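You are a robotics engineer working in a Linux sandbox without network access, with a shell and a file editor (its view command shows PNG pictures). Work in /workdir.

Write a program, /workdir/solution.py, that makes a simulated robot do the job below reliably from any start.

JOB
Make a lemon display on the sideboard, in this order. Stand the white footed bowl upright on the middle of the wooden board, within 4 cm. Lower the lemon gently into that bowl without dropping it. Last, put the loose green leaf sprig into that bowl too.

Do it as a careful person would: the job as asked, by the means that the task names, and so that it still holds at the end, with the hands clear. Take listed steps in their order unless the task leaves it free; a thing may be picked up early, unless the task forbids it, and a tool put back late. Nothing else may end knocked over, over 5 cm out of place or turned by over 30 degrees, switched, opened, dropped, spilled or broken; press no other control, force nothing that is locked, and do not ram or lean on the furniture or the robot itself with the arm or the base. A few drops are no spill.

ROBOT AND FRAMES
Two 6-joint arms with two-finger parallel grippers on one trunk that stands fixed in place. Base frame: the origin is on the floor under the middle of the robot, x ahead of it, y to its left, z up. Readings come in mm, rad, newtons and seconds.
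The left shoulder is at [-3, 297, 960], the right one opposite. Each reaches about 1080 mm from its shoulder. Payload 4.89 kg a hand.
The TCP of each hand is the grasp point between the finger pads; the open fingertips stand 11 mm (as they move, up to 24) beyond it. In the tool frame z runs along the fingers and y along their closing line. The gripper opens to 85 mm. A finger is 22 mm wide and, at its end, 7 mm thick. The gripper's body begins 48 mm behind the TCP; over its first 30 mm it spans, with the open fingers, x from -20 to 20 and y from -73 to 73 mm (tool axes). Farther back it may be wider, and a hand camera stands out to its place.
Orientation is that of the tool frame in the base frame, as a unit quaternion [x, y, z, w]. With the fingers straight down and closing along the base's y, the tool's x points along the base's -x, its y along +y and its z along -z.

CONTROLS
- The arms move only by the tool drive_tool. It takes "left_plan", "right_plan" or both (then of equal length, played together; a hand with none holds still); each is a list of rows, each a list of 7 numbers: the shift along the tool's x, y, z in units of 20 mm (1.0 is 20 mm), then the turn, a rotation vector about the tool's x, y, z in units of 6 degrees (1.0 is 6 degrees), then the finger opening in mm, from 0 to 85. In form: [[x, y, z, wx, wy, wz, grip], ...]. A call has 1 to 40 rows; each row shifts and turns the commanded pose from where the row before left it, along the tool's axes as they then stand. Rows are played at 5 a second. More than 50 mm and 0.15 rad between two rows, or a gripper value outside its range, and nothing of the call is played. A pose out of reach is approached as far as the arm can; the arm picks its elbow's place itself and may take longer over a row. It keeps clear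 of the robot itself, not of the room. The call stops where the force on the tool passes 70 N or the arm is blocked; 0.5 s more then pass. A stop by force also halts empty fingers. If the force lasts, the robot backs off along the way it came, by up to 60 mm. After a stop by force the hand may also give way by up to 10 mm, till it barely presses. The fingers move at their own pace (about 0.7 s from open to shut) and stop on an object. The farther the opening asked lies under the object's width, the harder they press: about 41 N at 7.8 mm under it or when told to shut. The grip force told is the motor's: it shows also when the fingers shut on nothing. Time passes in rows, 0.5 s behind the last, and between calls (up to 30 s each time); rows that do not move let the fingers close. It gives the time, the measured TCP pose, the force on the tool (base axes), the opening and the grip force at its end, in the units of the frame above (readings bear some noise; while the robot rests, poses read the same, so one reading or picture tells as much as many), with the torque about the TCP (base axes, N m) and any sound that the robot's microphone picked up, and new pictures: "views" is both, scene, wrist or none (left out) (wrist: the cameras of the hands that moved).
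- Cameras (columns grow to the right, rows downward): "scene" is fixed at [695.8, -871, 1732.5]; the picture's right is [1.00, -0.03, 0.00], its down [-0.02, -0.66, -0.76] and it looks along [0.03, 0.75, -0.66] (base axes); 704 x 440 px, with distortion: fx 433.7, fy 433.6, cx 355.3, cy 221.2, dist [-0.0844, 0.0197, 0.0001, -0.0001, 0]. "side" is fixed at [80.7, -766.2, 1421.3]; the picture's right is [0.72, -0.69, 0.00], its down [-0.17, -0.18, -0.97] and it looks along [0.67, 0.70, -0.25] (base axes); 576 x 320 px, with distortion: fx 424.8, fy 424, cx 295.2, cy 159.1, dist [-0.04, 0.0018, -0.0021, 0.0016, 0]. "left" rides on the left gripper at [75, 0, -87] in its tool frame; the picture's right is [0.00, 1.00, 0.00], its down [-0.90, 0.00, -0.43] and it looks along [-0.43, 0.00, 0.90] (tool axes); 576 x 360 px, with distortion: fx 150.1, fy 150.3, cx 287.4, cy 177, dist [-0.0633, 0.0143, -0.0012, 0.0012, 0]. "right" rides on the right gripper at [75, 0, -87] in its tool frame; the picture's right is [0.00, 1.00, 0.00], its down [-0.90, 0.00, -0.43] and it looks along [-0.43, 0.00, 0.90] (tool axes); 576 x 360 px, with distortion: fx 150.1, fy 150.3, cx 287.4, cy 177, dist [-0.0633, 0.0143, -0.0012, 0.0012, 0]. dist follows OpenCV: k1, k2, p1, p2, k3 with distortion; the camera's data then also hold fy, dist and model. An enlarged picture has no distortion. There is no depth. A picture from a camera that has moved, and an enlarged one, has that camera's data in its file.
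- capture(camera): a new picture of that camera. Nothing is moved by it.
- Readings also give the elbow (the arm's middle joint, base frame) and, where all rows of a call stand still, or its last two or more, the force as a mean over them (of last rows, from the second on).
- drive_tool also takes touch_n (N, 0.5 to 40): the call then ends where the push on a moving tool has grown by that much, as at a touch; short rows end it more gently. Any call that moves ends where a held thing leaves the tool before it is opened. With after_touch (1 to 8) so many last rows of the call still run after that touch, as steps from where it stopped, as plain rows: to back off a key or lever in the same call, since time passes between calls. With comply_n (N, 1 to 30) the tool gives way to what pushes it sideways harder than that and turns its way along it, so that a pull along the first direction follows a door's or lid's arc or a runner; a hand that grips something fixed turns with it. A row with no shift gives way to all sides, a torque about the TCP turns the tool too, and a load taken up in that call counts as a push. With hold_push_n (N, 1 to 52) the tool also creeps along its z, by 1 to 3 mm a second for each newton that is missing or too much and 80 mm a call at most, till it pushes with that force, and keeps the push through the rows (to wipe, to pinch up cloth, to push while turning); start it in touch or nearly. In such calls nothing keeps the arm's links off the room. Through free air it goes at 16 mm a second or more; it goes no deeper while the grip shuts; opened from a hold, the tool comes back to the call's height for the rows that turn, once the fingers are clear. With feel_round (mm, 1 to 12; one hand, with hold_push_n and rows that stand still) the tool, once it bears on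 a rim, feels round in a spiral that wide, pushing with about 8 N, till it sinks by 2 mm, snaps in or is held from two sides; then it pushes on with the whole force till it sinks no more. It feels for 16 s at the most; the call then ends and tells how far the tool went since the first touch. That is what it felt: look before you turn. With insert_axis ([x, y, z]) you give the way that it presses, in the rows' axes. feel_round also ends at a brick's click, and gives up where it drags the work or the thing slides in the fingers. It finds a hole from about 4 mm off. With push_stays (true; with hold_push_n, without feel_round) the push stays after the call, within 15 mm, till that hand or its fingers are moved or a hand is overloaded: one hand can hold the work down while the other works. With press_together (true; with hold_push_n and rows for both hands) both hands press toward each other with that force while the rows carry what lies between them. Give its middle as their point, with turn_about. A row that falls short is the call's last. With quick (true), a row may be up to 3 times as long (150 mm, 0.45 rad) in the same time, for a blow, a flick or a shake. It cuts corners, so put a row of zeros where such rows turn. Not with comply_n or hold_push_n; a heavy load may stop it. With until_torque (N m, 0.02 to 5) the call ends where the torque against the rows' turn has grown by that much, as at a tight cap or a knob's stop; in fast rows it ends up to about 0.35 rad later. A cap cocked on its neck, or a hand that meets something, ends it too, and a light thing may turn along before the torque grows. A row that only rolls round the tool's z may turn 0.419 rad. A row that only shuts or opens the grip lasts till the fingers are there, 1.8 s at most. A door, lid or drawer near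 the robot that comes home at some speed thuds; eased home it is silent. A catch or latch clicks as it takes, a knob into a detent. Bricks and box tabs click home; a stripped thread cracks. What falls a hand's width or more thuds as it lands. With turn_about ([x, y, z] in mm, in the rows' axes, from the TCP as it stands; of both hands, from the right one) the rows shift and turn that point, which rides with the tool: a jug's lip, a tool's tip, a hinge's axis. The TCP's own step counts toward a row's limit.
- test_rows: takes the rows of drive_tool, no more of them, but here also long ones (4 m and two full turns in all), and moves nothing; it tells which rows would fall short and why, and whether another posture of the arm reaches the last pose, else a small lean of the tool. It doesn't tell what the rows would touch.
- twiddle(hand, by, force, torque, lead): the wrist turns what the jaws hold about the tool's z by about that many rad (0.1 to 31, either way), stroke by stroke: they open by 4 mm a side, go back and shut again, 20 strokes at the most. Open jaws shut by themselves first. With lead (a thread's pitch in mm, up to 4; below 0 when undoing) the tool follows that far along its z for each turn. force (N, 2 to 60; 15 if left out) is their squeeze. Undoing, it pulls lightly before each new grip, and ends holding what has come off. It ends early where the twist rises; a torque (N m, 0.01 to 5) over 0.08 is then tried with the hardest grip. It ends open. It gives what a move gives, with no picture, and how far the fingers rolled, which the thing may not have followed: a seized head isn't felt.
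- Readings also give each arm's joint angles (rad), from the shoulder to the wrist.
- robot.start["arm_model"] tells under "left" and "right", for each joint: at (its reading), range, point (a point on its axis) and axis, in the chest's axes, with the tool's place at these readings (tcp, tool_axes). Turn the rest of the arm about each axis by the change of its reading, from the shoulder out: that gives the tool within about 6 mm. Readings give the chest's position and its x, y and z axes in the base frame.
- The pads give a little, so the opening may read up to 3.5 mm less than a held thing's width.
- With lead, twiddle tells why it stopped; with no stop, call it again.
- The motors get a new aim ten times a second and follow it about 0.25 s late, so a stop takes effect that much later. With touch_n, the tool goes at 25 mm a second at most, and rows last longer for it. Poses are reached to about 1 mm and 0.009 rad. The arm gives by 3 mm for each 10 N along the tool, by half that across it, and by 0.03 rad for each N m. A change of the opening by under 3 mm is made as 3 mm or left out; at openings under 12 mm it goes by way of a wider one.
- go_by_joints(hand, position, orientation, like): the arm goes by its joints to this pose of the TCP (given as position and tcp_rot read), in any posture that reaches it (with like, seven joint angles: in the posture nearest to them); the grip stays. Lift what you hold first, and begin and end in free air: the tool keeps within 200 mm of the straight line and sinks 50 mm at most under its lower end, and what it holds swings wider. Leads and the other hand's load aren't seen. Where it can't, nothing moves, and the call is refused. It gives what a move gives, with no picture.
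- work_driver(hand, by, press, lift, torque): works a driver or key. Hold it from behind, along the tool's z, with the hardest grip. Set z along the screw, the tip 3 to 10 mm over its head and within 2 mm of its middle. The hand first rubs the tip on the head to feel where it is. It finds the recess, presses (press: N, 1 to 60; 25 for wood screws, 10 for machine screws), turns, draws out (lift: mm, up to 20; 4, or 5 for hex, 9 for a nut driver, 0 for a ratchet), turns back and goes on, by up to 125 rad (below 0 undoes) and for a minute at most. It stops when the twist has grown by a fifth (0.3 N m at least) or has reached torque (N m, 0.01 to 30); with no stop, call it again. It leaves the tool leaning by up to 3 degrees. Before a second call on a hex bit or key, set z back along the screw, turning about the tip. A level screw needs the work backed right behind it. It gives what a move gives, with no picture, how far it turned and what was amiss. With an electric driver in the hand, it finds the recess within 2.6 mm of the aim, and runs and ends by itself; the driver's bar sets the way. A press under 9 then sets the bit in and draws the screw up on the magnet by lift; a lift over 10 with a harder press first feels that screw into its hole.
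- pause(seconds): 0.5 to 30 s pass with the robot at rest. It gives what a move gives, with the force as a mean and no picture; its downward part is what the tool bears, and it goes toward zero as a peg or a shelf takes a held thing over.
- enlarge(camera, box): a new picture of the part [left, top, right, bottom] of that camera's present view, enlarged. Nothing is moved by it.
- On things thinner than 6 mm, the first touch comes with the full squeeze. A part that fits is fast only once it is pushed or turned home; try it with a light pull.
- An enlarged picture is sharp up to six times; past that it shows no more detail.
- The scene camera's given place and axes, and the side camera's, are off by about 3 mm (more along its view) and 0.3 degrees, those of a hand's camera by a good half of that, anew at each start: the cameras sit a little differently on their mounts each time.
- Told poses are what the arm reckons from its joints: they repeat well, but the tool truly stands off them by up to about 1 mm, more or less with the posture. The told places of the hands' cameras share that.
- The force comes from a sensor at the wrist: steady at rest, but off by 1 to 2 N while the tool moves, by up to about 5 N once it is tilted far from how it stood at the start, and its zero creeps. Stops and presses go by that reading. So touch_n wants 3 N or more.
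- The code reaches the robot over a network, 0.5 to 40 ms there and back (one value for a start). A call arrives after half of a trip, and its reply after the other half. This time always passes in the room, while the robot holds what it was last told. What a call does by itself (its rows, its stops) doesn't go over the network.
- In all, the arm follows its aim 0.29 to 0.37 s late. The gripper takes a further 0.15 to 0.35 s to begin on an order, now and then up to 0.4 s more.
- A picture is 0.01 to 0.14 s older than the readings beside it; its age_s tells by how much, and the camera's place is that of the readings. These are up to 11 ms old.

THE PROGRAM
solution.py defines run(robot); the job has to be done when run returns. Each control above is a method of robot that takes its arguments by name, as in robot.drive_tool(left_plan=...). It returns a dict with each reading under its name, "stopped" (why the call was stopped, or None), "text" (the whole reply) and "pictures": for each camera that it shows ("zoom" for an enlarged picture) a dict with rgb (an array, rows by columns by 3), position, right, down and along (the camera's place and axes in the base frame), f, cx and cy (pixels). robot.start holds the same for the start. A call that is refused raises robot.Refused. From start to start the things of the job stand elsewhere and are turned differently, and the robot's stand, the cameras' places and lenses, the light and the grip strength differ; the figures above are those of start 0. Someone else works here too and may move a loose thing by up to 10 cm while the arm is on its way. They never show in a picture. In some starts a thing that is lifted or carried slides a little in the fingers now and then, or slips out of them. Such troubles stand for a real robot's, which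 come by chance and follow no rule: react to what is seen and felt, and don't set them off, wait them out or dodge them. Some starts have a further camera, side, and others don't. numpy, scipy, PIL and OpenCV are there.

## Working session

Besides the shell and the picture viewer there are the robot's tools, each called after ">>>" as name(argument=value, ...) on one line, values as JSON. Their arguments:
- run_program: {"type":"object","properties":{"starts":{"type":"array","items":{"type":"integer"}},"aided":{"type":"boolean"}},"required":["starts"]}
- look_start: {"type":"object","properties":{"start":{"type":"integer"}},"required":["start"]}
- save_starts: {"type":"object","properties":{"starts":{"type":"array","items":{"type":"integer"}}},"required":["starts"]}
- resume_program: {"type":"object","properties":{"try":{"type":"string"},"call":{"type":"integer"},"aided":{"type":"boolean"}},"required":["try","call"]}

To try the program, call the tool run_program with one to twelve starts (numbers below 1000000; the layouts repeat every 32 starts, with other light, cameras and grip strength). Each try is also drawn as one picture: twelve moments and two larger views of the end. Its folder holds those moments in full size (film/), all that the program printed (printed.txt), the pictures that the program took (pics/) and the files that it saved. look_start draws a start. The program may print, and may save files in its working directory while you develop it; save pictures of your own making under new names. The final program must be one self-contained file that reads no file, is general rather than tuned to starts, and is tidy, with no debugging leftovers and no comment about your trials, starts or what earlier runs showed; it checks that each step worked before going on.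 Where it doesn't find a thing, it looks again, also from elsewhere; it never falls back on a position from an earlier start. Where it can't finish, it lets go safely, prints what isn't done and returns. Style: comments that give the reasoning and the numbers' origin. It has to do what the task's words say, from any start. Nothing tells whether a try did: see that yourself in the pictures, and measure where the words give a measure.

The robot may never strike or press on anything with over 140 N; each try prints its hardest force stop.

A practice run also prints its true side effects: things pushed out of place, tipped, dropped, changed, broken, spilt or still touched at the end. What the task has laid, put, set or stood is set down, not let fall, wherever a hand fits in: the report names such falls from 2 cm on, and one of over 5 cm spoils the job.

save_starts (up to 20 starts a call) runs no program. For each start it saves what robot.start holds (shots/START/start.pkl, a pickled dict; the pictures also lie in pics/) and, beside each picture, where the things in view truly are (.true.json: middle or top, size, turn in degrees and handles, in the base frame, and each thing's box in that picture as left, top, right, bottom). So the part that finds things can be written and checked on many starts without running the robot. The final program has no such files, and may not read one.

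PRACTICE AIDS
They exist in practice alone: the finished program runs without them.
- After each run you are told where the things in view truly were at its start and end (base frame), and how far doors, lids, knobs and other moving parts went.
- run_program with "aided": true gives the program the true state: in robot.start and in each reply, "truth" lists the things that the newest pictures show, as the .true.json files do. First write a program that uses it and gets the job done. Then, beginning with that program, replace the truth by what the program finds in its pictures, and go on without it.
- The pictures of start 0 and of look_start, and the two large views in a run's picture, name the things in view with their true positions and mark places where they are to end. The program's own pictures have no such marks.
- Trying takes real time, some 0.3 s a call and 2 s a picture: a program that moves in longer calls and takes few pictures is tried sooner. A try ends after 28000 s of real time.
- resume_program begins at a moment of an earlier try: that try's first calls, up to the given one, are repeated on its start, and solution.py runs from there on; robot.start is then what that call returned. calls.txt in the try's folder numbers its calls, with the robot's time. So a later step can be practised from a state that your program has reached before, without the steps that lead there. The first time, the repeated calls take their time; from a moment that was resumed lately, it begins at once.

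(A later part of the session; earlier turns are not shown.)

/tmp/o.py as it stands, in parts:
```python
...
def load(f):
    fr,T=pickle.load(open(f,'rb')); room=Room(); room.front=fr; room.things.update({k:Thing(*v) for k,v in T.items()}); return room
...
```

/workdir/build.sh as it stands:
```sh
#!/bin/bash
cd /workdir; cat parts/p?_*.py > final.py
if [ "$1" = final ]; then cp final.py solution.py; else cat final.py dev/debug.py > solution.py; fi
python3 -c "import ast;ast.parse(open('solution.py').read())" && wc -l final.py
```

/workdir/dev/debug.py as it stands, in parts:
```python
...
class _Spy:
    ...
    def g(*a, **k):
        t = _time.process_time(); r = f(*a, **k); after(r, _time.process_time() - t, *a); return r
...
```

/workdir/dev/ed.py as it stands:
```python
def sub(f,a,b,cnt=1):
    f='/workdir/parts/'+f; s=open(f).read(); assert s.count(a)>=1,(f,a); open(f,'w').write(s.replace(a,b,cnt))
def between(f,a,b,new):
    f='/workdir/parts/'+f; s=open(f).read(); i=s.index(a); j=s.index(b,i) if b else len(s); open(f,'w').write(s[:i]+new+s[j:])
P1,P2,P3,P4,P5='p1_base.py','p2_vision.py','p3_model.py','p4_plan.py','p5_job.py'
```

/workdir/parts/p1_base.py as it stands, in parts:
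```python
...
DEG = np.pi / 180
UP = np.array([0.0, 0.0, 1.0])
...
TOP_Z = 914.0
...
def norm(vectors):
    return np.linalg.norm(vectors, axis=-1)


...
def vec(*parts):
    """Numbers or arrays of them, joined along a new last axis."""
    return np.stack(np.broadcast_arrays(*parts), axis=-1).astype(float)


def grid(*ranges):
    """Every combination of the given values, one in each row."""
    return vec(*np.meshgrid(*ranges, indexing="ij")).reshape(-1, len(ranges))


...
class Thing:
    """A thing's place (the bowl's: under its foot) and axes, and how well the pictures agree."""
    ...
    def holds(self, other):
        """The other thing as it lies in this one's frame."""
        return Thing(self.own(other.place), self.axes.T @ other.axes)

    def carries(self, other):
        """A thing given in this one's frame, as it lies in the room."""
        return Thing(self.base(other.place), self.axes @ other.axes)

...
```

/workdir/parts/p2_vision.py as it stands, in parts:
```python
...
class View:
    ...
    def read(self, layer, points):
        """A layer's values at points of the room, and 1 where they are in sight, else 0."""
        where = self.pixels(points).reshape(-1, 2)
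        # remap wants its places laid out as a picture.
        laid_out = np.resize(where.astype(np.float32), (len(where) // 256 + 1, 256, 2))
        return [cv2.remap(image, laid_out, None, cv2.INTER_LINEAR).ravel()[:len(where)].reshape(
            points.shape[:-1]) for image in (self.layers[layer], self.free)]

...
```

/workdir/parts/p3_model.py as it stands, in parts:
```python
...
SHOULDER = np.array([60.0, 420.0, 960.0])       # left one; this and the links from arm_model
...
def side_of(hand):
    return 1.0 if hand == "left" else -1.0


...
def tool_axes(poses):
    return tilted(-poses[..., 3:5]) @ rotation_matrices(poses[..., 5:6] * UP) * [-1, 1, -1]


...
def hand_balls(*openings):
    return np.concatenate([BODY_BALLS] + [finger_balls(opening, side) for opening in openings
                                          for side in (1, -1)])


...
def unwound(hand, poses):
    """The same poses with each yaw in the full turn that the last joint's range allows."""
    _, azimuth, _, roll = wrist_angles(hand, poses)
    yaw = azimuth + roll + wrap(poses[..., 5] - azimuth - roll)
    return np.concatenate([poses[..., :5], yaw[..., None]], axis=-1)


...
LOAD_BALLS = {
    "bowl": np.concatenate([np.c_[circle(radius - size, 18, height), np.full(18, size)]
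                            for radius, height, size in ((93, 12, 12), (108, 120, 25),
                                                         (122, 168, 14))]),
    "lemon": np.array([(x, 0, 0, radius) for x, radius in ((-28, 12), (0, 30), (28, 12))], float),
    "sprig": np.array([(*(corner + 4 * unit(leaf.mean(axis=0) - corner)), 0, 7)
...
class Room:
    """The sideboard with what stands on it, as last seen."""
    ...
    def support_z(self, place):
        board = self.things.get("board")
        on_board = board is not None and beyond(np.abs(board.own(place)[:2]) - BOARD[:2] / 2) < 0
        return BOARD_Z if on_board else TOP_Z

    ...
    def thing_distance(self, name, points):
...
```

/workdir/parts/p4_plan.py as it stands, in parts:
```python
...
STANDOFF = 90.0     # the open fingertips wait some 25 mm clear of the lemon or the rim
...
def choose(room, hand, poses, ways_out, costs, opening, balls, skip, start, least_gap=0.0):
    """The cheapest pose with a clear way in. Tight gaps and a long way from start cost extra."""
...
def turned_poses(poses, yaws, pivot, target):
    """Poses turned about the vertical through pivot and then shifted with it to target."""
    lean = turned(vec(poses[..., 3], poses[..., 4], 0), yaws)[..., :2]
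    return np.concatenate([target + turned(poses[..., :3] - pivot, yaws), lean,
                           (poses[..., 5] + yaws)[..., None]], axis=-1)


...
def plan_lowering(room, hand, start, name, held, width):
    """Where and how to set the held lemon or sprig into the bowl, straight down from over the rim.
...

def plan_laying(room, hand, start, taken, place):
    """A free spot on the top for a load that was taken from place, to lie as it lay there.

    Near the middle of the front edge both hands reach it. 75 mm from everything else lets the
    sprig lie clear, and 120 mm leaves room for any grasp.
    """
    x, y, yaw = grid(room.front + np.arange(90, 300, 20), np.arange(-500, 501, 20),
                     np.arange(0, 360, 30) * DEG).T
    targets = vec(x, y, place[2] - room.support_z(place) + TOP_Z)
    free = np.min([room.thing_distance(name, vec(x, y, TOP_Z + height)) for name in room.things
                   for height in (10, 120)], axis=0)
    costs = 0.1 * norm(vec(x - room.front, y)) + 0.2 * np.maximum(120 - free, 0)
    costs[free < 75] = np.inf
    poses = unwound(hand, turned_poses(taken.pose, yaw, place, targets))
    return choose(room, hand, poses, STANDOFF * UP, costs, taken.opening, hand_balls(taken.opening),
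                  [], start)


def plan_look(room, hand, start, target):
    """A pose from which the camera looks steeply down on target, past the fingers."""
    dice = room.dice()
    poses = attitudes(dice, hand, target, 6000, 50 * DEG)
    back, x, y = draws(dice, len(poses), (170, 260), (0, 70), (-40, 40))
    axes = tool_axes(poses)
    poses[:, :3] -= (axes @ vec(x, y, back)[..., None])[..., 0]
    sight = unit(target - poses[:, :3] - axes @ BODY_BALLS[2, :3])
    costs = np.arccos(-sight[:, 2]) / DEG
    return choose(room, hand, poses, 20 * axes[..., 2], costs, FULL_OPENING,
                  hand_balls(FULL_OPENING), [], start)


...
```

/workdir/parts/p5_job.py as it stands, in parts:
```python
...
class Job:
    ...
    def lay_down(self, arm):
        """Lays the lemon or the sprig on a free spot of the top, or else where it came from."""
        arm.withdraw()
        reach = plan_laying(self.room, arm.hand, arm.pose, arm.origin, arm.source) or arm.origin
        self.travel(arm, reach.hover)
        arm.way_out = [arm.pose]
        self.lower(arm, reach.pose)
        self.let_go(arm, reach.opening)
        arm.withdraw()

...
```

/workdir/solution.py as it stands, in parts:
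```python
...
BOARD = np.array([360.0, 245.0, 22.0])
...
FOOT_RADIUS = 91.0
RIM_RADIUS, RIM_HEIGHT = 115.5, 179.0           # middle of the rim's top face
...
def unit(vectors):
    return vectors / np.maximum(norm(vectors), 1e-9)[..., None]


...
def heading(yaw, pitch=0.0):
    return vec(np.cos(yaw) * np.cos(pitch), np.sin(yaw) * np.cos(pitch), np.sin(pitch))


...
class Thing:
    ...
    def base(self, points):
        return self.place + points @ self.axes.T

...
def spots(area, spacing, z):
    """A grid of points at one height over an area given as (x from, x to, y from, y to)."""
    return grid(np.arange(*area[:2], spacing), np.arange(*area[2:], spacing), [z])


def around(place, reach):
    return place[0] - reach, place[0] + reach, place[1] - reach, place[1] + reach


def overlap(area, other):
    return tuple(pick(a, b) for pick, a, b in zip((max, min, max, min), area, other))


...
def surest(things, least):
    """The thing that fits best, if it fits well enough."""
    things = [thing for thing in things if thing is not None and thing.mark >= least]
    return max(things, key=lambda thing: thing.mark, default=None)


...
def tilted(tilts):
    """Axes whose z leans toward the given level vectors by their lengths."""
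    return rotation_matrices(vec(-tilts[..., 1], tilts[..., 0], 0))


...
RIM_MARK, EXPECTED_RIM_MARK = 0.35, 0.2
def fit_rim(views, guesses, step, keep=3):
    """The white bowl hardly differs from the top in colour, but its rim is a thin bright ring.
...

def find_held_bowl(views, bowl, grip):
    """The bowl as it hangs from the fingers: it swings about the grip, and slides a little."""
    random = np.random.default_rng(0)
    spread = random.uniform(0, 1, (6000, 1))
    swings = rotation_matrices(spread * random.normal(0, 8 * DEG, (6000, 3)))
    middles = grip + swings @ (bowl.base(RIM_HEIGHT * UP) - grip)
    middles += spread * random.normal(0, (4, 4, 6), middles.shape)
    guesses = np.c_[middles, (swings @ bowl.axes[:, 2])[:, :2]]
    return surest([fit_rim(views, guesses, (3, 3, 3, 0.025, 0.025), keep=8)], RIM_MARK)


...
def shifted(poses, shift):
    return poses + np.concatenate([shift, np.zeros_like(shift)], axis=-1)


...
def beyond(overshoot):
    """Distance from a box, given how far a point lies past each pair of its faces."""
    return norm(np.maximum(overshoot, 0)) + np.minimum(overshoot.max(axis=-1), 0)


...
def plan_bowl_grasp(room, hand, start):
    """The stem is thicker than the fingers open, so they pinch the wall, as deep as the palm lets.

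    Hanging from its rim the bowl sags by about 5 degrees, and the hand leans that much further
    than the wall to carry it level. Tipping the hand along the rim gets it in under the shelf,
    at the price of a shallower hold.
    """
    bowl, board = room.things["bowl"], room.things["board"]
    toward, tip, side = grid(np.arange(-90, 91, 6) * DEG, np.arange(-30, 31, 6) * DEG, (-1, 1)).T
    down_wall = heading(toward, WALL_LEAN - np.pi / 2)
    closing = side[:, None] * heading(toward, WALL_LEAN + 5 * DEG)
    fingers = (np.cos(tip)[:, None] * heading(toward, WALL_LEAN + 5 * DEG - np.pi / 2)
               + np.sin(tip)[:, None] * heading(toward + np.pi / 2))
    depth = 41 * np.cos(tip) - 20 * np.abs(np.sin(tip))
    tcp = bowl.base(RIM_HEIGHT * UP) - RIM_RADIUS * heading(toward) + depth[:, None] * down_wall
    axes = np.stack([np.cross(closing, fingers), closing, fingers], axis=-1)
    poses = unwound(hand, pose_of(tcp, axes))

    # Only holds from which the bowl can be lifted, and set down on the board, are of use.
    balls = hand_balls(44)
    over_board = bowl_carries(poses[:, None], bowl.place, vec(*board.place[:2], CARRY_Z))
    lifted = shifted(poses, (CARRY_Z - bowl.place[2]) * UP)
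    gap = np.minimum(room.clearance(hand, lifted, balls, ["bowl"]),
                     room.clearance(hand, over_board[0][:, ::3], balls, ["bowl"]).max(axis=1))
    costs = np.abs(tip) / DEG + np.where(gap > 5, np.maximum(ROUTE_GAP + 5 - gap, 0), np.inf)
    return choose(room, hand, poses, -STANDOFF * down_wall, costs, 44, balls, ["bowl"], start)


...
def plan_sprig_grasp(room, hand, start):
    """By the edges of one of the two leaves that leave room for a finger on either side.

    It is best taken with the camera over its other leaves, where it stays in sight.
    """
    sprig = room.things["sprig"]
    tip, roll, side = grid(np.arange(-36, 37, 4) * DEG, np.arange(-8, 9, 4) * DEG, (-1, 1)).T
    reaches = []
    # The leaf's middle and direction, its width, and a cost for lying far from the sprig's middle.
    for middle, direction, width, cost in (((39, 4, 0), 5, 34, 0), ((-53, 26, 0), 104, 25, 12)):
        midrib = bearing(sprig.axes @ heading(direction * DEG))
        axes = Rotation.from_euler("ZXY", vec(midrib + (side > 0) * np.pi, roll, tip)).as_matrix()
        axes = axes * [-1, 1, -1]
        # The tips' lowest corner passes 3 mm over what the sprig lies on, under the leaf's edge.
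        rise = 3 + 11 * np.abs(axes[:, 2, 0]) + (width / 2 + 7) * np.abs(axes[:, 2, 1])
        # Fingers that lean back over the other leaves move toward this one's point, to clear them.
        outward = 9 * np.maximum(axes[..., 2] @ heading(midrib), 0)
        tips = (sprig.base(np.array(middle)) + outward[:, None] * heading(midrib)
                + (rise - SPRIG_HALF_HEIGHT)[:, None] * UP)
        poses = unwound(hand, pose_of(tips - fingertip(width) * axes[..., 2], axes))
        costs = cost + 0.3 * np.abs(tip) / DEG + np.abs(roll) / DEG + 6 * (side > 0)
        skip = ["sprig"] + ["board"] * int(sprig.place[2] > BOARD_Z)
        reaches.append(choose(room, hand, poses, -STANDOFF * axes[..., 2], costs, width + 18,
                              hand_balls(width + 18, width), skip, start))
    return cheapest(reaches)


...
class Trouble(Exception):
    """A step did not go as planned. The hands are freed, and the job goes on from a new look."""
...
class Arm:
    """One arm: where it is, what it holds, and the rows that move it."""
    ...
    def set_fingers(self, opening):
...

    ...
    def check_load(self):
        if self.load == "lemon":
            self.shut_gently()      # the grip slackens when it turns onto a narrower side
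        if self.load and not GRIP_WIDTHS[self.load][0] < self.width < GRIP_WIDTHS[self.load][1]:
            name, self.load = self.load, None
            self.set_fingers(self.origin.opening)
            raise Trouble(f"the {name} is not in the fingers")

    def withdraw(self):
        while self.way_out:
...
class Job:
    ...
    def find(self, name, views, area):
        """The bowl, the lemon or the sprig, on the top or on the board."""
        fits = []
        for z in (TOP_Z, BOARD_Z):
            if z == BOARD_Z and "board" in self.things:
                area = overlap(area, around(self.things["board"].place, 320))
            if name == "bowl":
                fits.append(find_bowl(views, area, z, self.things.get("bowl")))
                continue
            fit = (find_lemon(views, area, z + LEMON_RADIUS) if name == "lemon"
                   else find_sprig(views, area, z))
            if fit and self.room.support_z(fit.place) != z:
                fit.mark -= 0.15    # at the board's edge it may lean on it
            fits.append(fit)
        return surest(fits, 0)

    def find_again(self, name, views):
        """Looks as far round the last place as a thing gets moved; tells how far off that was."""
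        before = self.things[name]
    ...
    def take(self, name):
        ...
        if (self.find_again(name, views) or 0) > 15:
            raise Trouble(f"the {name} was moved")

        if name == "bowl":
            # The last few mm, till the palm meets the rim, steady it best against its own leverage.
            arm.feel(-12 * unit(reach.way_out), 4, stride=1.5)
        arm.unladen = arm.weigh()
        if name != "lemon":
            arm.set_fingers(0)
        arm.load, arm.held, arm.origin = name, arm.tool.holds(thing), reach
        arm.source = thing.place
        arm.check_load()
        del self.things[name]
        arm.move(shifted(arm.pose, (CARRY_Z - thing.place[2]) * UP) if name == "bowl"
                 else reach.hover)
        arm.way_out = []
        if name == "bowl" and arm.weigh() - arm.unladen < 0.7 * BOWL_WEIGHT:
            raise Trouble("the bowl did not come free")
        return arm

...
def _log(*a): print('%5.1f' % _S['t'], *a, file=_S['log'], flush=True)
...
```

```bash
cd /workdir; grep "lowering lemon" runs/023_start149/log.txt | head -2; python3 - <<'E'
import sys; sys.path.insert(0,'dev')
from ed import *
between(P4,'def plan_laying(','def plan_look(','''def plan_laying(room, hand, start, name, taken, place):
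    """A free spot on the top for a load that was taken from place, to lie as it lay there.

    Within 850 mm of both shoulders either hand can take it from straight above, and 120 mm from
    everything else leaves room for any grasp.
    """
    x, y, yaw = grid(room.front + np.arange(80, 300, 20), np.arange(-500, 501, 20),
                     np.arange(0, 360, 30) * DEG).T
    targets = vec(x, y, place[2] - room.support_z(place) + TOP_Z)
    free = np.min([room.thing_distance(thing, vec(x, y, TOP_Z + height)) for thing in room.things
                   for height in (10, 120)], axis=0)
    farther = norm(vec(x, np.abs(y)) - SHOULDER[:2] * [1, -1])
    costs = 0.3 * np.maximum(farther - 850, 0) + 0.2 * np.maximum(120 - free, 0)
    costs[free < np.max(norm(LOAD_BALLS[name][:, :3]) + LOAD_BALLS[name][:, 3]) + 5] = np.inf
    poses = unwound(hand, turned_poses(taken.pose, yaw, place, targets))
    return choose(room, hand, poses, STANDOFF * UP, costs, taken.opening, hand_balls(taken.opening),
                  [], start)


''')
sub(P5,'''        reach = plan_laying(self.room, arm.hand, arm.pose, arm.origin, arm.source) or arm.origin
''','''        reach = plan_laying(self.room, arm.hand, arm.pose, arm.load, arm.origin, arm.source)
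        reach = reach or arm.origin
''')
E
cat > dev/lb.py <<'E'
import sys,glob,pickle,time,re
exec(''.join(open(f'/workdir/parts/{p}').read() for p in ('p1_base.py','p2_vision.py','p3_model.py','p4_plan.py')))
def tool(p): return Thing(p[:3],tool_axes(p))
def st(hand): return np.array([600,380,1370,.52,-.31,0])*[1,side_of(hand),1,1,side_of(hand),1]
rooms={}
for d in sorted(glob.glob('/workdir/runs/0[12]*')):
    fs=sorted(glob.glob(d+'/room*.pkl'))
    if len(fs)>1:
        front,th=pickle.load(open(fs[1],'rb'))
        if 'lemon' in th and 'sprig' in th and th['lemon'][0][2]<980 and abs(th['bowl'][0][2]-936)<3: rooms[int(d.split('start')[1].split('_')[0])%32]=(front,th)
for k in sorted(rooms)[int(sys.argv[1])::2]:
    front,th=rooms[k]; room=Room(); room.front=front; room.things.update({n:Thing(*v) for n,v in th.items()}); out=[]
    for name,planner,w in (('lemon',plan_lemon_grasp,58),('sprig',plan_sprig_grasp,32)):
        t=room.things[name]; g=planner(room,'left',st('left'))
        held=tool(g.pose).holds(t); del room.things[name]
        r=plan_lowering(room,'left',g.hover,name,held,w); r2=plan_lowering(room,'right',st('right'),name,held,w)
        if r2 and (r is None or r.cost>r2.cost+22):
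            l=plan_laying(room,'left',g.hover,name,g,t.place)
            room.things[name]=t=tool(l.pose).carries(held); g=planner(room,'right',st('right')); del room.things[name]
            out.append('%s %s/%.0f at %.0f,%.0f grasp %s'%(name,r and round(r.cost),r2.cost,*t.place[:2],g and round(g.cost)))
            if g is None: break
            held=tool(g.pose).holds(t); r=plan_lowering(room,'right',g.hover,name,held,w)
        room.things[name]=tool(r.pose).carries(held)
    if out: print(k,*out)
E
(python3 dev/lb.py 0 > /tmp/a0 2>&1 &  python3 dev/lb.py 1 > /tmp/a1 2>&1; wait); cat /tmp/a0 /tmp/a1
```

```text
116.7 lowering lemon left cost 122 [ 790.  -90. 1060.] [ 16. -18. -22.]
116.7 lowering lemon right cost 95 [ 785.  -90. 1060.] [ 7. -1.  5.]
1 lemon 170/109 at 730,120 grasp 7 sprig 179/124 at 730,160 grasp 11
11 lemon 157/107 at 730,100 grasp 7 sprig 164/129 at 730,100 grasp 16
```

```bash
cd /workdir; python3 - <<'E'
import sys; sys.path.insert(0,'dev')
from ed import *
sub(P2,'''def find_held_bowl(views, bowl, grip):''','''def find_leaning_bowl(views, area, board):
    """After a slip the bowl may stand beside the board, with one side of its foot on the edge."""
    feet = spots(overlap(area, around(board.place, 320)), 6, TOP_Z)
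    own = board.own(feet) * [1, 1, 0]
    out = (own - np.clip(own, -BOARD / 2, BOARD / 2)) @ board.axes.T
    tilts = unit(out) * np.arcsin(BOARD[2] / (FOOT_RADIUS + norm(out)))[:, None]
    rims = feet + FOOT_RADIUS * norm(tilts)[:, None] * UP + RIM_HEIGHT * tilted(tilts)[..., 2]
    guesses = np.c_[rims, tilts[:, :2]][(norm(out) > 0) & (norm(out) < FOOT_RADIUS)]
    return surest([fit_rim(views, guesses, (3, 3, 0, 0, 0))], RIM_MARK)


def find_held_bowl(views, bowl, grip):''')
sub(P5,'''            fits.append(fit)
        return surest(fits, 0)
''','''            fits.append(fit)
        if name == "bowl" and "board" in self.things:
            fits.append(find_leaning_bowl(views, area, self.things["board"]))
        return surest(fits, 0)
''')
sub(P4,'''    tcp = bowl.base(RIM_HEIGHT * UP) - RIM_RADIUS * heading(toward) + depth[:, None] * down_wall
    axes = np.stack([np.cross(closing, fingers), closing, fingers], axis=-1)
''','''    tcp = bowl.base(RIM_HEIGHT * UP - RIM_RADIUS * heading(toward) + depth[:, None] * down_wall)
    axes = bowl.axes @ np.stack([np.cross(closing, fingers), closing, fingers], axis=-1)
''')
sub(P4,'''    return choose(room, hand, poses, -STANDOFF * down_wall, costs, 44, balls, ["bowl"], start)
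''','''    ways_out = -STANDOFF * down_wall @ bowl.axes.T
    return choose(room, hand, poses, ways_out, costs, 44, balls, ["bowl"], start)
''')
E
cat > dev/drop.py <<'E'

# ==== forced drops (development only)
_D = dict(fired=set())
_play = Arm.play
_init = Job.__init__
def _jinit(s, r): _init(s, r); _D['job'] = s
Job.__init__ = _jinit
def _dplay(arm, goal, shares, **guard):
    name = arm.load
    if name in DROPS and name not in _D['fired'] and not guard and norm((goal - arm.pose)[:2]) > 150:
        _D['fired'].add(name); f = DROPS[name]
        if name == 'bowl':
            b = _D['job'].things['board']; fs = np.linspace(0, 1, 100)
            ps = arm.pose + fs[:, None] * (goal - arm.pose)
            feet = ps[:, :3] + tool_axes(ps) @ arm.held.base(90 * UP)
            f = fs[np.argmin(np.abs(beyond(np.abs(b.own(feet)[:, :2]) - BOARD[:2] / 2) - f))]
        _play(arm, arm.pose + f * (goal - arm.pose), shares)
        keep = arm.opening; arm.opening = 85.0 if name != 'bowl' else 60.0
        _play(arm, arm.pose, [0.0, 0.0]); _log('DROPPED', name)
        if name == 'bowl':
            _play(arm, shifted(arm.pose, -40 * arm.tool.axes[:, 2]), np.linspace(0.2, 1, 5))
        arm.opening = keep; _play(arm, arm.pose, [0.0])
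        return True
    return _play(arm, goal, shares, **guard)
Arm.play = _dplay
E
./build.sh; (echo "DROPS = {'bowl': 40}"; cat dev/drop.py) >> solution.py; awk 'length>100{print FILENAME":"FNR": "$0}' parts/*.py
```

```text
1497 final.py
```

>>> run_program(starts=[3,12], aided=true)

```text
start 3: the program ran to its end; ended at 276 s after 141 calls; force stops 0; side effects: none; picture: runs/024_start3/film.png
truly, at the start (base frame, mm): footed bowl middle [945.0, -397.0, 1005.0], turned -53.0 degrees; chopping board top [752.0, 60.0, 936.0], turned -178.0 degrees; lemon middle [777.0, 354.0, 943.0], turned 87.0 degrees; leaf sprig middle [658.0, 540.0, 921.0], turned -94.0 degrees
truly, at the end (base frame, mm): footed bowl middle [757.0, 65.0, 1027.0], turned -66.0 degrees; chopping board top [752.0, 60.0, 936.0], turned -178.0 degrees; lemon middle [711.0, 60.0, 1060.0], turned 63.0 degrees; leaf sprig middle [773.0, 55.0, 1044.0], turned -43.0 degrees
truly, parts that move: right sideboard drawer slides from 0 (shut) to 330 (open) mm: 0 at the start, 0 to 0 on the way, 0 at the end; dial turns from 0 (shut) to 355 (open) degrees: 0 at the start, 0 to 0 on the way, 0 at the end; toaster browning dial turns from 0 (shut) to 250 (open) degrees: 100 at the start, 100 to 100 on the way, 100 at the end; toaster lever slides from 0 (shut) to 76 (open) mm: -0 at the start, -0 to -0 on the way, -0 at the end; left sideboard drawer slides from 0 (shut) to 330 (open) mm: 0 at the start, 0 to 0 on the way, 0 at the end; toaster cancel button slides from 0 (shut) to 2 (open) mm: -0 at the start, -0 to -0 on the way, -0 at the end
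Looking again: the right arm was held up
Done: the bowl stands 5 mm from the board's middle, with the lemon and the sprig in it.
time 275.6 calls 141

start 12: the program ran to its end; ended at 267 s after 138 calls; force stops 0; side effects: none; picture: runs/024_start12/film.png
truly, at the start (base frame, mm): footed bowl middle [803.0, -345.0, 1005.0], turned -93.0 degrees; chopping board top [712.0, -15.0, 936.0], turned -95.0 degrees; lemon middle [745.0, 353.0, 943.0], turned 75.0 degrees; leaf sprig middle [668.0, 480.0, 921.0], turned -103.0 degrees
truly, at the end (base frame, mm): footed bowl middle [710.0, -15.0, 1027.0], turned -97.0 degrees; chopping board top [712.0, -15.0, 936.0], turned -95.0 degrees; lemon middle [661.0, -15.0, 1060.0], turned 72.0 degrees; leaf sprig middle [732.0, -20.0, 1043.0], turned -61.0 degrees
truly, parts that move: right sideboard drawer slides from 0 (shut) to 330 (open) mm: 0 at the start, 0 to 0 on the way, 0 at the end; dial turns from 0 (shut) to 355 (open) degrees: 0 at the start, 0 to 0 on the way, 0 at the end; toaster lever slides from 0 (shut) to 76 (open) mm: -0 at the start, -0 to -0 on the way, -0 at the end; toaster browning dial turns from 0 (shut) to 250 (open) degrees: 100 at the start, 100 to 100 on the way, 100 at the end; left sideboard drawer slides from 0 (shut) to 330 (open) mm: 0 at the start, 0 to 0 on the way, 0 at the end; toaster cancel button slides from 0 (shut) to 2 (open) mm: -0 at the start, -0 to -0 on the way, -0 at the end
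Looking again: the bowl is not in the fingers
Done: the bowl stands 7 mm from the board's middle, with the lemon and the sprig in it.
time 266.0 calls 138
```

```bash
cd /workdir; for s in 3 12; do grep DROPPED -A40 runs/024_start$s/log.txt | grep -v "weigh\|room\|find lemon\|find sprig\| board" | head -14 | cut -c1-125; echo; done
```

```text
 46.6 DROPPED bowl
 48.3   #25 r 5  [ 723. -163. 1139.] F [-2.  0. -2.] w 60.5 1.6  
 50.2   #26 r 1  [ 724. -162. 1138.] F [ 1. -1.  0.] w 8.4 25.0  
 50.2 TROUBLE the right arm was held up
 54.8   #29 r 1  [ 723. -162. 1139.] F [-0.  1. -0.] w 44.5 0.1  
 59.3   #30 r 19 8 [ 703. -174. 1226.] F [-0.  1. -1.] w 44.5 0.0  
 62.8   #31 r 14  [ 600. -380. 1370.] F [ 0.  2. -0.] w 85.1 0.1  
 62.8 find bowl [ 817. -101.  930.] m0.67 err [-3. -5.  0.] tilt 9.8/10 t4.2
 62.8 plan [ 775. -220. 1051.] [  7.  27. -25.] open 44 cost 3 gap 71 t0.1
 75.6   #38 r 14  [ 768. -255. 1133.] F [-0.  1. -1.] w 44.5 0.0  
 75.6 find bowl [ 817. -101.  929.] m0.82 err [-1. -4.  0.] tilt 9.7/10 t0.1
 75.6 plan [ 776. -220. 1051.] [  7.  27. -25.] open 44 cost 0 gap 67 t0.1
 80.6   #40 r 19 4 [ 774. -220. 1051.] F [ 0.  1. -0.] w 44.5 0.0  
 80.6 find bowl [ 816. -102.  929.] m0.49 err [-3. -5.  0.] tilt 9.6/10 t0.3

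 42.3 DROPPED bowl
 44.0   #24 r 5  [ 671. -340. 1135.] F [0. 1. 1.] w 60.5 0.1  
 45.6   #25 r 1  [ 671. -340. 1135.] F [0. 1. 1.] w 0.0 16.5  
 47.3   #26 r 1  [ 671. -340. 1135.] F [0. 1. 0.] w 44.4 0.0  
 47.3 TROUBLE the bowl is not in the fingers
 50.2   #27 r 11  [ 600. -380. 1370.] F [1. 1. 0.] w 85.0 0.0  
 50.2 find bowl [ 714. -244.  928.] m0.68 err [-1.  1.  0.] tilt 9.0/9 t4.3
 50.2 plan [ 669. -361. 1050.] [  9.  26. -25.] open 44 cost 3 gap 134 t0.1
 62.3   #34 r 11  [ 659. -393. 1132.] F [0. 1. 0.] w 44.4 0.1  
 62.3 find bowl [ 714. -248.  928.] m0.74 err [-1. -2. -0.] tilt 8.6/9 t0.1
 62.3 plan [ 670. -364. 1050.] [  9.  26. -24.] open 44 cost 0 gap 134 t0.1
 64.0   #36 r 2  [ 660. -397. 1134.] F [0. 1. 1.] w 44.4 0.1  
 68.6   #37 r 20 4 [ 670. -364. 1051.] F [1. 1. 0.] w 44.4 0.0  
 68.6 find bowl [ 716. -252.  927.] m0.46 err [ 1. -6. -1.] tilt 8.3/9 t0.2
```

```bash
cd /workdir; python3 - <<'E'
import sys; sys.path.insert(0,'dev')
from ed import *
sub(P5,'''            self.set_fingers(self.origin.opening)
            raise Trouble''','''            self.set_fingers(self.origin.opening)
            # The fingers may still be astride it, so they first back straight off.
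            self.way_out = self.way_out or [shifted(self.pose, -40 * self.tool.axes[:, 2])]
            raise Trouble''')
E
./build.sh; (echo "DROPS = {'lemon': 0.25, 'sprig': 0.55}"; cat dev/drop.py) >> solution.py
```

```text
1499 final.py
```

>>> run_program(starts=[3,12,20], aided=true)

```text
start 3: the program ran to its end; ended at 292 s after 130 calls; force stops 0; side effects: none; picture: runs/025_start3/film.png
truly, at the start (base frame, mm): footed bowl middle [945.0, -397.0, 1005.0], turned -53.0 degrees; chopping board top [752.0, 60.0, 936.0], turned -178.0 degrees; lemon middle [777.0, 354.0, 943.0], turned 87.0 degrees; leaf sprig middle [658.0, 540.0, 921.0], turned -94.0 degrees
truly, at the end (base frame, mm): footed bowl middle [750.0, 60.0, 1027.0], turned -56.0 degrees; chopping board top [752.0, 60.0, 936.0], turned -178.0 degrees; lemon middle [713.0, 85.0, 1060.0], turned 49.0 degrees; leaf sprig middle [764.0, 42.0, 1043.0], turned -101.0 degrees
truly, parts that move: right sideboard drawer slides from 0 (shut) to 330 (open) mm: 0 at the start, 0 to 0 on the way, 0 at the end; dial turns from 0 (shut) to 355 (open) degrees: 0 at the start, 0 to 0 on the way, 0 at the end; toaster browning dial turns from 0 (shut) to 250 (open) degrees: 100 at the start, 100 to 100 on the way, 100 at the end; toaster lever slides from 0 (shut) to 76 (open) mm: -0 at the start, -0 to -0 on the way, -0 at the end; left sideboard drawer slides from 0 (shut) to 330 (open) mm: 0 at the start, 0 to 0 on the way, 0 at the end; toaster cancel button slides from 0 (shut) to 2 (open) mm: -0 at the start, -0 to -0 on the way, -0 at the end
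Looking again: the sprig is not in the fingers
Done: the bowl stands 8 mm from the board's middle, with the lemon and the sprig in it.
time 291.6 calls 130

start 12: the program ran to its end; ended at 360 s after 173 calls; force stops 0; side effects: none; picture: runs/025_start12/film.png
truly, at the start (base frame, mm): footed bowl middle [803.0, -345.0, 1005.0], turned -93.0 degrees; chopping board top [712.0, -15.0, 936.0], turned -95.0 degrees; lemon middle [745.0, 353.0, 943.0], turned 75.0 degrees; leaf sprig middle [668.0, 480.0, 921.0], turned -103.0 degrees
truly, at the end (base frame, mm): footed bowl middle [713.0, -15.0, 1027.0], turned -95.0 degrees; chopping board top [712.0, -15.0, 936.0], turned -95.0 degrees; lemon middle [664.0, -11.0, 1060.0], turned -161.0 degrees; leaf sprig middle [740.0, -29.0, 1039.0], turned 64.0 degrees
truly, parts that move: right sideboard drawer slides from 0 (shut) to 330 (open) mm: 0 at the start, 0 to 0 on the way, 0 at the end; dial turns from 0 (shut) to 355 (open) degrees: 0 at the start, 0 to 0 on the way, 0 at the end; toaster lever slides from 0 (shut) to 76 (open) mm: -0 at the start, -0 to -0 on the way, -0 at the end; left sideboard drawer slides from 0 (shut) to 330 (open) mm: 0 at the start, 0 to 0 on the way, 0 at the end; toaster cancel button slides from 0 (shut) to 2 (open) mm: -0 at the start, -0 to -0 on the way, -0 at the end; toaster browning dial turns from 0 (shut) to 250 (open) degrees: 100 at the start, 100 to 100 on the way, 100 at the end
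Looking again: the lemon is not in the fingers
Looking again: the sprig is not in the fingers
Done: the bowl stands 4 mm from the board's middle, with the lemon and the sprig in it.
time 359.4 calls 173

start 20: the program ran to its end; ended at 809 s after 378 calls; force stops 0; side effects: sprig was dropped, not set down; leaf sprig was let fall 23 cm into its place; picture: runs/025_start20/film.png
truly, at the start (base frame, mm): footed bowl middle [784.0, -355.0, 1005.0], turned 139.0 degrees; chopping board top [774.0, 30.0, 936.0], turned 90.0 degrees; lemon middle [931.0, 233.0, 942.0], turned 114.0 degrees; leaf sprig middle [786.0, 375.0, 921.0], turned -7.0 degrees
truly, at the end (base frame, mm): footed bowl middle [781.0, 36.0, 1033.0], turned 137.0 degrees; chopping board top [774.0, 30.0, 936.0], turned 90.0 degrees; lemon middle [732.0, 45.0, 1069.0], turned 77.0 degrees; leaf sprig middle [727.0, 127.0, 944.0], turned 52.0 degrees
truly, parts that move: right sideboard drawer slides from 0 (shut) to 330 (open) mm: 0 at the start, 0 to 0 on the way, 0 at the end; dial turns from 0 (shut) to 355 (open) degrees: 0 at the start, 0 to 0 on the way, 0 at the end; toaster browning dial turns from 0 (shut) to 250 (open) degrees: 100 at the start, 100 to 100 on the way, 100 at the end; toaster lever slides from 0 (shut) to 76 (open) mm: -0 at the start, -0 to -0 on the way, -0 at the end; left sideboard drawer slides from 0 (shut) to 330 (open) mm: 0 at the start, 0 to 0 on the way, 0 at the end
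Looking again: the lemon is not in the fingers
Looking again: the sprig is not in the fingers
Looking again: the sprig met something before it was down in the bowl
Looking again: the sprig is not in the fingers
Looking again: the sprig is not in the fingers
Looking again: the sprig is not in the fingers
Looking again: the sprig is not in the fingers
Looking again: the sprig is no longer where it was
Looking again: the sprig is no longer where it was
Looking again: not everything could be found on the sideboard
Looking again: the sprig is no longer where it was
Not done: the leaf sprig is not in the bowl.
time 808.2 calls 378
```

```bash
cd /workdir; grep "DROPPED sprig" -A150 runs/025_start20/log.txt | grep "find sprig\|TROUBLE\|hsprig\|lowered\|TOUCH\|DROP\| l 1 \| r 1 " | head -26 | cut -c1-135
```

```text
282.9 DROPPED sprig
284.8   #134 l 1  [ 812.  190. 1176.] F [-0.  1. -1.] w 0.0 24.0  
286.4   #135 l 1  [ 812.  190. 1176.] F [-0.  1. -1.] w 51.9 0.0  
286.4 TROUBLE the sprig is not in the fingers
301.0 find sprig [711. 209. 945.] m0.48 err [-2. -2.  2.] t3.6
315.7 find sprig [715. 210. 945.] m0.57 err [ 2. -1.  2.] t0.6
322.2 find sprig [719. 210. 945.] m0.50 err [ 6. -1.  2.] t0.7
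325.7   #153 l 1  [755. 220. 966.] F [0. 2. 9.] w 14.7 31.4  
339.4 hsprig None | guess [ 811.    9. 1166.] m1.00 err [1. 3. 2.] swing None tilt None 82 t1.3
347.4   #162 l 19 3 [ 812.   29. 1118.] F [ 1.  0. -1.] w 8.1 31.5 stopped in row 16 (left hand): TOUCH 
347.4 lowered short 43.5
351.0 hsprig None | guess [ 793.   -6. 1163.] m1.00 err [3. 3. 0.] swing None tilt None 80 t0.9
357.0   #167 l 19 3 [ 811.   29. 1114.] F [-0.  0. -1.] w 8.1 31.4 stopped in row 17 (left hand): TOUCH 
357.0 lowered short 39.4
360.9 hsprig None | guess [ 792.   -5. 1164.] m1.00 err [ 3.  2. -1.] swing None tilt None 81 t1.0
368.3   #173 l 19 3 [ 811.   29. 1112.] F [ 0.  0. -1.] w 7.5 31.7 stopped in row 17 (left hand): TOUCH 
368.3 lowered short 37.6
372.1 hsprig None | guess [ 793.   -6. 1164.] m1.00 err [ 4.  2. -4.] swing None tilt None 82 t1.0
372.1 TROUBLE the sprig met something before it was down in the bowl
382.3   #180 l 1  [ 727.  208. 1176.] F [ 0. -0.  0.] w 51.6 0.0  
382.3 TROUBLE the sprig is not in the fingers
395.9 find sprig [716. 139. 945.] m0.62 err [-1. -3.  2.] t3.7
410.6 find sprig [717. 139. 945.] m0.78 err [-0. -3.  2.] t0.7
416.2 find sprig [717. 139. 945.] m0.79 err [ 0. -3.  2.] t0.9
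419.7   #197 l 1  [746. 184. 972.] F [-7. 10. 19.] w 10.5 32.0  
422.6   #199 l 1  [ 770.  206. 1015.] F [-0. -0.  1.] w 51.9 0.1  
```

```bash
cd /workdir; python3 - <<'E'
import pickle
for s in (3,12,20):
    A=pickle.load(open(f'runs/025_start{s}/all.pkl','rb')); last=None; out=[]
    for i,(k,r) in enumerate(A):
        for t in r.get('truth') or []:
            if t['name']=='leaf sprig':
                v=(tuple(int(x) for x in t['centre']),t.get('tilt'))
                if v!=last and v[0][2]<1000: out.append((i+1,*v))
                last=v
    print(s,*out[:7])
E
grep -n "^ *41[0-9]\.\|^ *42[0-2]\." runs/025_start20/log.txt | cut -c1-120 | head -9; ls runs/025_start20/pics | awk -F_ '$1>=190 && $1<=200' | grep png | tr '\n' ' '; sed -n 1,12p dev/vc.py
```

```text
3 (1, (658, 540, 921), 5) (83, (657, 541, 921), 4) (87, (756, 236, 932), 9) (107, (757, 235, 932), 9)
12 (1, (668, 480, 921), 5) (125, (669, 481, 921), 2) (129, (690, 299, 921), 5) (150, (691, 300, 921), 2)
20 (1, (786, 375, 921), 5) (68, (824, 433, 921), 5) (129, (823, 431, 921), 4) (133, (713, 211, 943), 36) (153, (712, 214, 946), 40) (180, (717, 142, 943), 5) (197, (722, 138, 951), 16)
249:410.6   #192 l 18  [ 777.  218. 1042.] F [-0. -1.  1.] w 51.9 0.1  
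250:410.6 find sprig [717. 139. 945.] m0.78 err [-0. -3.  2.] t0.7
251:410.6 plan [748. 180. 964.] [-19. -25.  53.] open 52 cost 10 gap 13 t0.0
252:410.6 plan [655. 121. 965.] [ 18.  -9. -28.] open 43 cost 28 gap 18 t0.0
253:416.2   #194 l 20 4 [747. 180. 964.] F [-0. -0.  1.] w 51.9 0.1  
254:416.2 find sprig [717. 139. 945.] m0.79 err [ 0. -3.  2.] t0.9
255:418.2   #196 weigh 1.05 -0.14
256:419.7   #197 l 1  [746. 184. 972.] F [-7. 10. 19.] w 10.5 32.0  
257:421.1   #198 l 7  [ 770.  206. 1015.] F [-1. -0.  0.] w 0.0 24.3 stopped in row 5 (left hand): the held thing left t
190_right.png 191_zoom.png 195_left.png 196_right.png 197_zoom.png import sys,glob,re,cv2,numpy as np
# vc.py run time... : pictures taken at or just before these times
import json
d=glob.glob('/workdir/runs/'+sys.argv[1])[0]
C=[l.split() for l in open(d+'/calls.txt') if l[0].isdigit()]
P=sorted(f for f in glob.glob(d+'/pics/*.png') if '/000_' not in f)
T=[(int(c[0]),float(c[1])) for c in C if c[3] in('capture','enlarge')]
ims=[]
for a in sys.argv[2:]:
    if a[0]=='#': i=[k for k,(n,t) in enumerate(T) if n<=int(a[1:])][-1]
    else: i=min(range(len(T)),key=lambda k:abs(T[k][1]-float(a)))
    im=cv2.imread(P[i]); print(a,T[i],P[i][-14:]); ims.append(cv2.resize(im,(int(im.shape[1]*360/im.shape[0]),360)))
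```

```bash
cd /workdir; python3 - <<'E'
import glob,re,collections
R=collections.defaultdict(list)
for d in sorted(glob.glob('runs/019*')+glob.glob('runs/02[1-5]*')):
    L=open(d+'/log.txt').read().split('\n')
    for i,l in enumerate(L):
        if 'weigh' in l and 'find sprig' in L[i-1]:
            o=float(re.search(r' w (\S+)',L[i-2])[1]); m=re.search(r'F \[(.*?)\] w (\S+)',L[i+1])
            R[round(o)].append('%.0f'%float(m[2])+('!' if abs(float(m[1].split()[2]))>4 else ''))
for k in R: print(k,' '.join(sorted(R[k])))
E
```

```text
52 0 10! 15! 26 31 31 31 31 31 32 32 32 32 32 32 32 32 32 32 32 32 32 32 32 32 32 32 32 32 32 32 32 32 32 32 33 33 33 33 33 33 33 33 33 33 33 34 35 35
53 33
43 24
```

```bash
cd /workdir; python3 - <<'E'
import sys; sys.path.insert(0,'dev')
from ed import *
sub(P5,'''            arm.set_fingers(0)
''','''            arm.set_fingers(0)
        # A leaf that is held by its edges fills some 60 % of the opening it was approached with.
        if name == "sprig" and arm.width < 0.4 * reach.opening:
            arm.set_fingers(reach.opening)
            raise Trouble("the leaf was missed or rolled over in the fingers")
''')
sub(P4,'''    It is best taken with the camera over its other leaves, where it stays in sight.
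    """
    sprig = room.things["sprig"]
''','''    It is best taken with the camera over its other leaves, where it stays in sight. After a
    failure chance has a say in which leaf is taken, so that a bad hold is not tried over and over.
    """
    sprig, dice = room.things["sprig"], room.dice()
''')
sub(P4,'''        costs = cost + 0.3 * np.abs(tip) / DEG + np.abs(roll) / DEG + 6 * (side > 0)
''','''        costs = cost + 0.3 * np.abs(tip) / DEG + np.abs(roll) / DEG + 6 * (side > 0)
        costs += dice.uniform(0, 25 * min(room.failures, 3))
''')
E
./build.sh; (echo "DROPS = {'sprig': 0.5}"; cat dev/drop.py) >> solution.py; awk 'length>100{print FILENAME":"FNR": "$0}' parts/*.py
```

```text
1505 final.py
```

>>> run_program(starts=[20,22,14], aided=true)

```text
start 20: the program ran to its end; ended at 302 s after 140 calls; force stops 0; side effects: none; picture: runs/026_start20/film.png
truly, at the start (base frame, mm): footed bowl middle [784.0, -355.0, 1005.0], turned 139.0 degrees; chopping board top [774.0, 30.0, 936.0], turned 90.0 degrees; lemon middle [931.0, 233.0, 942.0], turned 114.0 degrees; leaf sprig middle [786.0, 375.0, 921.0], turned -7.0 degrees
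truly, at the end (base frame, mm): footed bowl middle [778.0, 31.0, 1027.0], turned 147.0 degrees; chopping board top [774.0, 30.0, 936.0], turned 90.0 degrees; lemon middle [729.0, 41.0, 1060.0], turned 80.0 degrees; leaf sprig middle [793.0, 28.0, 1042.0], turned -61.0 degrees
truly, parts that move: right sideboard drawer slides from 0 (shut) to 330 (open) mm: 0 at the start, 0 to 0 on the way, 0 at the end; dial turns from 0 (shut) to 355 (open) degrees: 0 at the start, 0 to 0 on the way, 0 at the end; toaster browning dial turns from 0 (shut) to 250 (open) degrees: 100 at the start, 100 to 100 on the way, 100 at the end; toaster lever slides from 0 (shut) to 76 (open) mm: -0 at the start, -0 to -0 on the way, -0 at the end; left sideboard drawer slides from 0 (shut) to 330 (open) mm: 0 at the start, 0 to 0 on the way, 0 at the end; toaster cancel button slides from 0 (shut) to 2 (open) mm: -0 at the start, -0 to -0 on the way, -0 at the end
Looking again: the sprig is not in the fingers
Done: the bowl stands 1 mm from the board's middle, with the lemon and the sprig in it.
time 301.6 calls 140

start 22: the program ran to its end; ended at 283 s after 135 calls; force stops 0; side effects: none; picture: runs/026_start22/film.png
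truly, at the start (base frame, mm): footed bowl middle [797.0, -366.0, 1005.0], turned -78.0 degrees; chopping board top [664.0, -20.0, 936.0], turned 90.0 degrees; lemon middle [805.0, 295.0, 943.0], turned 111.0 degrees; leaf sprig middle [689.0, 417.0, 921.0], turned -124.0 degrees
truly, at the end (base frame, mm): footed bowl middle [664.0, -22.0, 1027.0], turned -81.0 degrees; lemon middle [622.0, -40.0, 1061.0], turned -136.0 degrees; leaf sprig middle [682.0, -23.0, 1042.0], turned -52.0 degrees
truly, parts that move: right sideboard drawer slides from 0 (shut) to 330 (open) mm: 0 at the start, 0 to 0 on the way, 0 at the end; toaster lever slides from 0 (shut) to 76 (open) mm: -0 at the start, -0 to -0 on the way, -0 at the end; toaster cancel button slides from 0 (shut) to 2 (open) mm: -0 at the start, -0 to -0 on the way, -0 at the end; toaster browning dial turns from 0 (shut) to 250 (open) degrees: 100 at the start, 100 to 100 on the way, 100 at the end; dial turns from 0 (shut) to 355 (open) degrees: 0 at the start, 0 to 0 on the way, 0 at the end; left sideboard drawer slides from 0 (shut) to 330 (open) mm: 0 at the start, 0 to 0 on the way, 0 at the end
Looking again: the sprig is not in the fingers
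Done: the bowl stands 6 mm from the board's middle, with the lemon and the sprig in it.
time 282.5 calls 135

start 14: the program ran to its end; ended at 292 s after 131 calls; force stops 0; side effects: none; picture: runs/026_start14/film.png
truly, at the start (base frame, mm): footed bowl middle [788.0, -346.0, 1005.0], turned -173.0 degrees; chopping board top [749.0, 10.0, 936.0], turned 78.0 degrees; lemon middle [848.0, 418.0, 943.0], turned -24.0 degrees; leaf sprig middle [655.0, 480.0, 921.0], turned -92.0 degrees
truly, at the end (base frame, mm): footed bowl middle [748.0, 4.0, 1027.0], turned -170.0 degrees; chopping board top [749.0, 10.0, 936.0], turned 77.0 degrees; lemon middle [705.0, -1.0, 1059.0], turned -66.0 degrees; leaf sprig middle [767.0, -4.0, 1045.0], turned -42.0 degrees
truly, parts that move: right sideboard drawer slides from 0 (shut) to 330 (open) mm: 0 at the start, 0 to 0 on the way, 0 at the end; dial turns from 0 (shut) to 355 (open) degrees: 0 at the start, 0 to 0 on the way, 0 at the end; toaster browning dial turns from 0 (shut) to 250 (open) degrees: 100 at the start, 100 to 100 on the way, 100 at the end; toaster lever slides from 0 (shut) to 76 (open) mm: -0 at the start, -0 to -0 on the way, -0 at the end; left sideboard drawer slides from 0 (shut) to 330 (open) mm: 0 at the start, 0 to 0 on the way, 0 at the end; toaster cancel button slides from 0 (shut) to 2 (open) mm: -0 at the start, -0 to -0 on the way, -0 at the end
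Looking again: the sprig is not in the fingers
Done: the bowl stands 12 mm from the board's middle, with the lemon and the sprig in it.
time 291.0 calls 131
```

```bash
cd /workdir; ./build.sh final; grep -n -i "debug\|truth\|pickle\|open(\|start [0-9]\|trial\|layout" solution.py; grep -c "print(" solution.py; md5sum solution.py
```

```text
1505 final.py
884:    For each trial pose the load is lowered till one of its balls meets the bowl or the lemon.
3
a622763b0abaf744b12e234f9274ae92  solution.py
```

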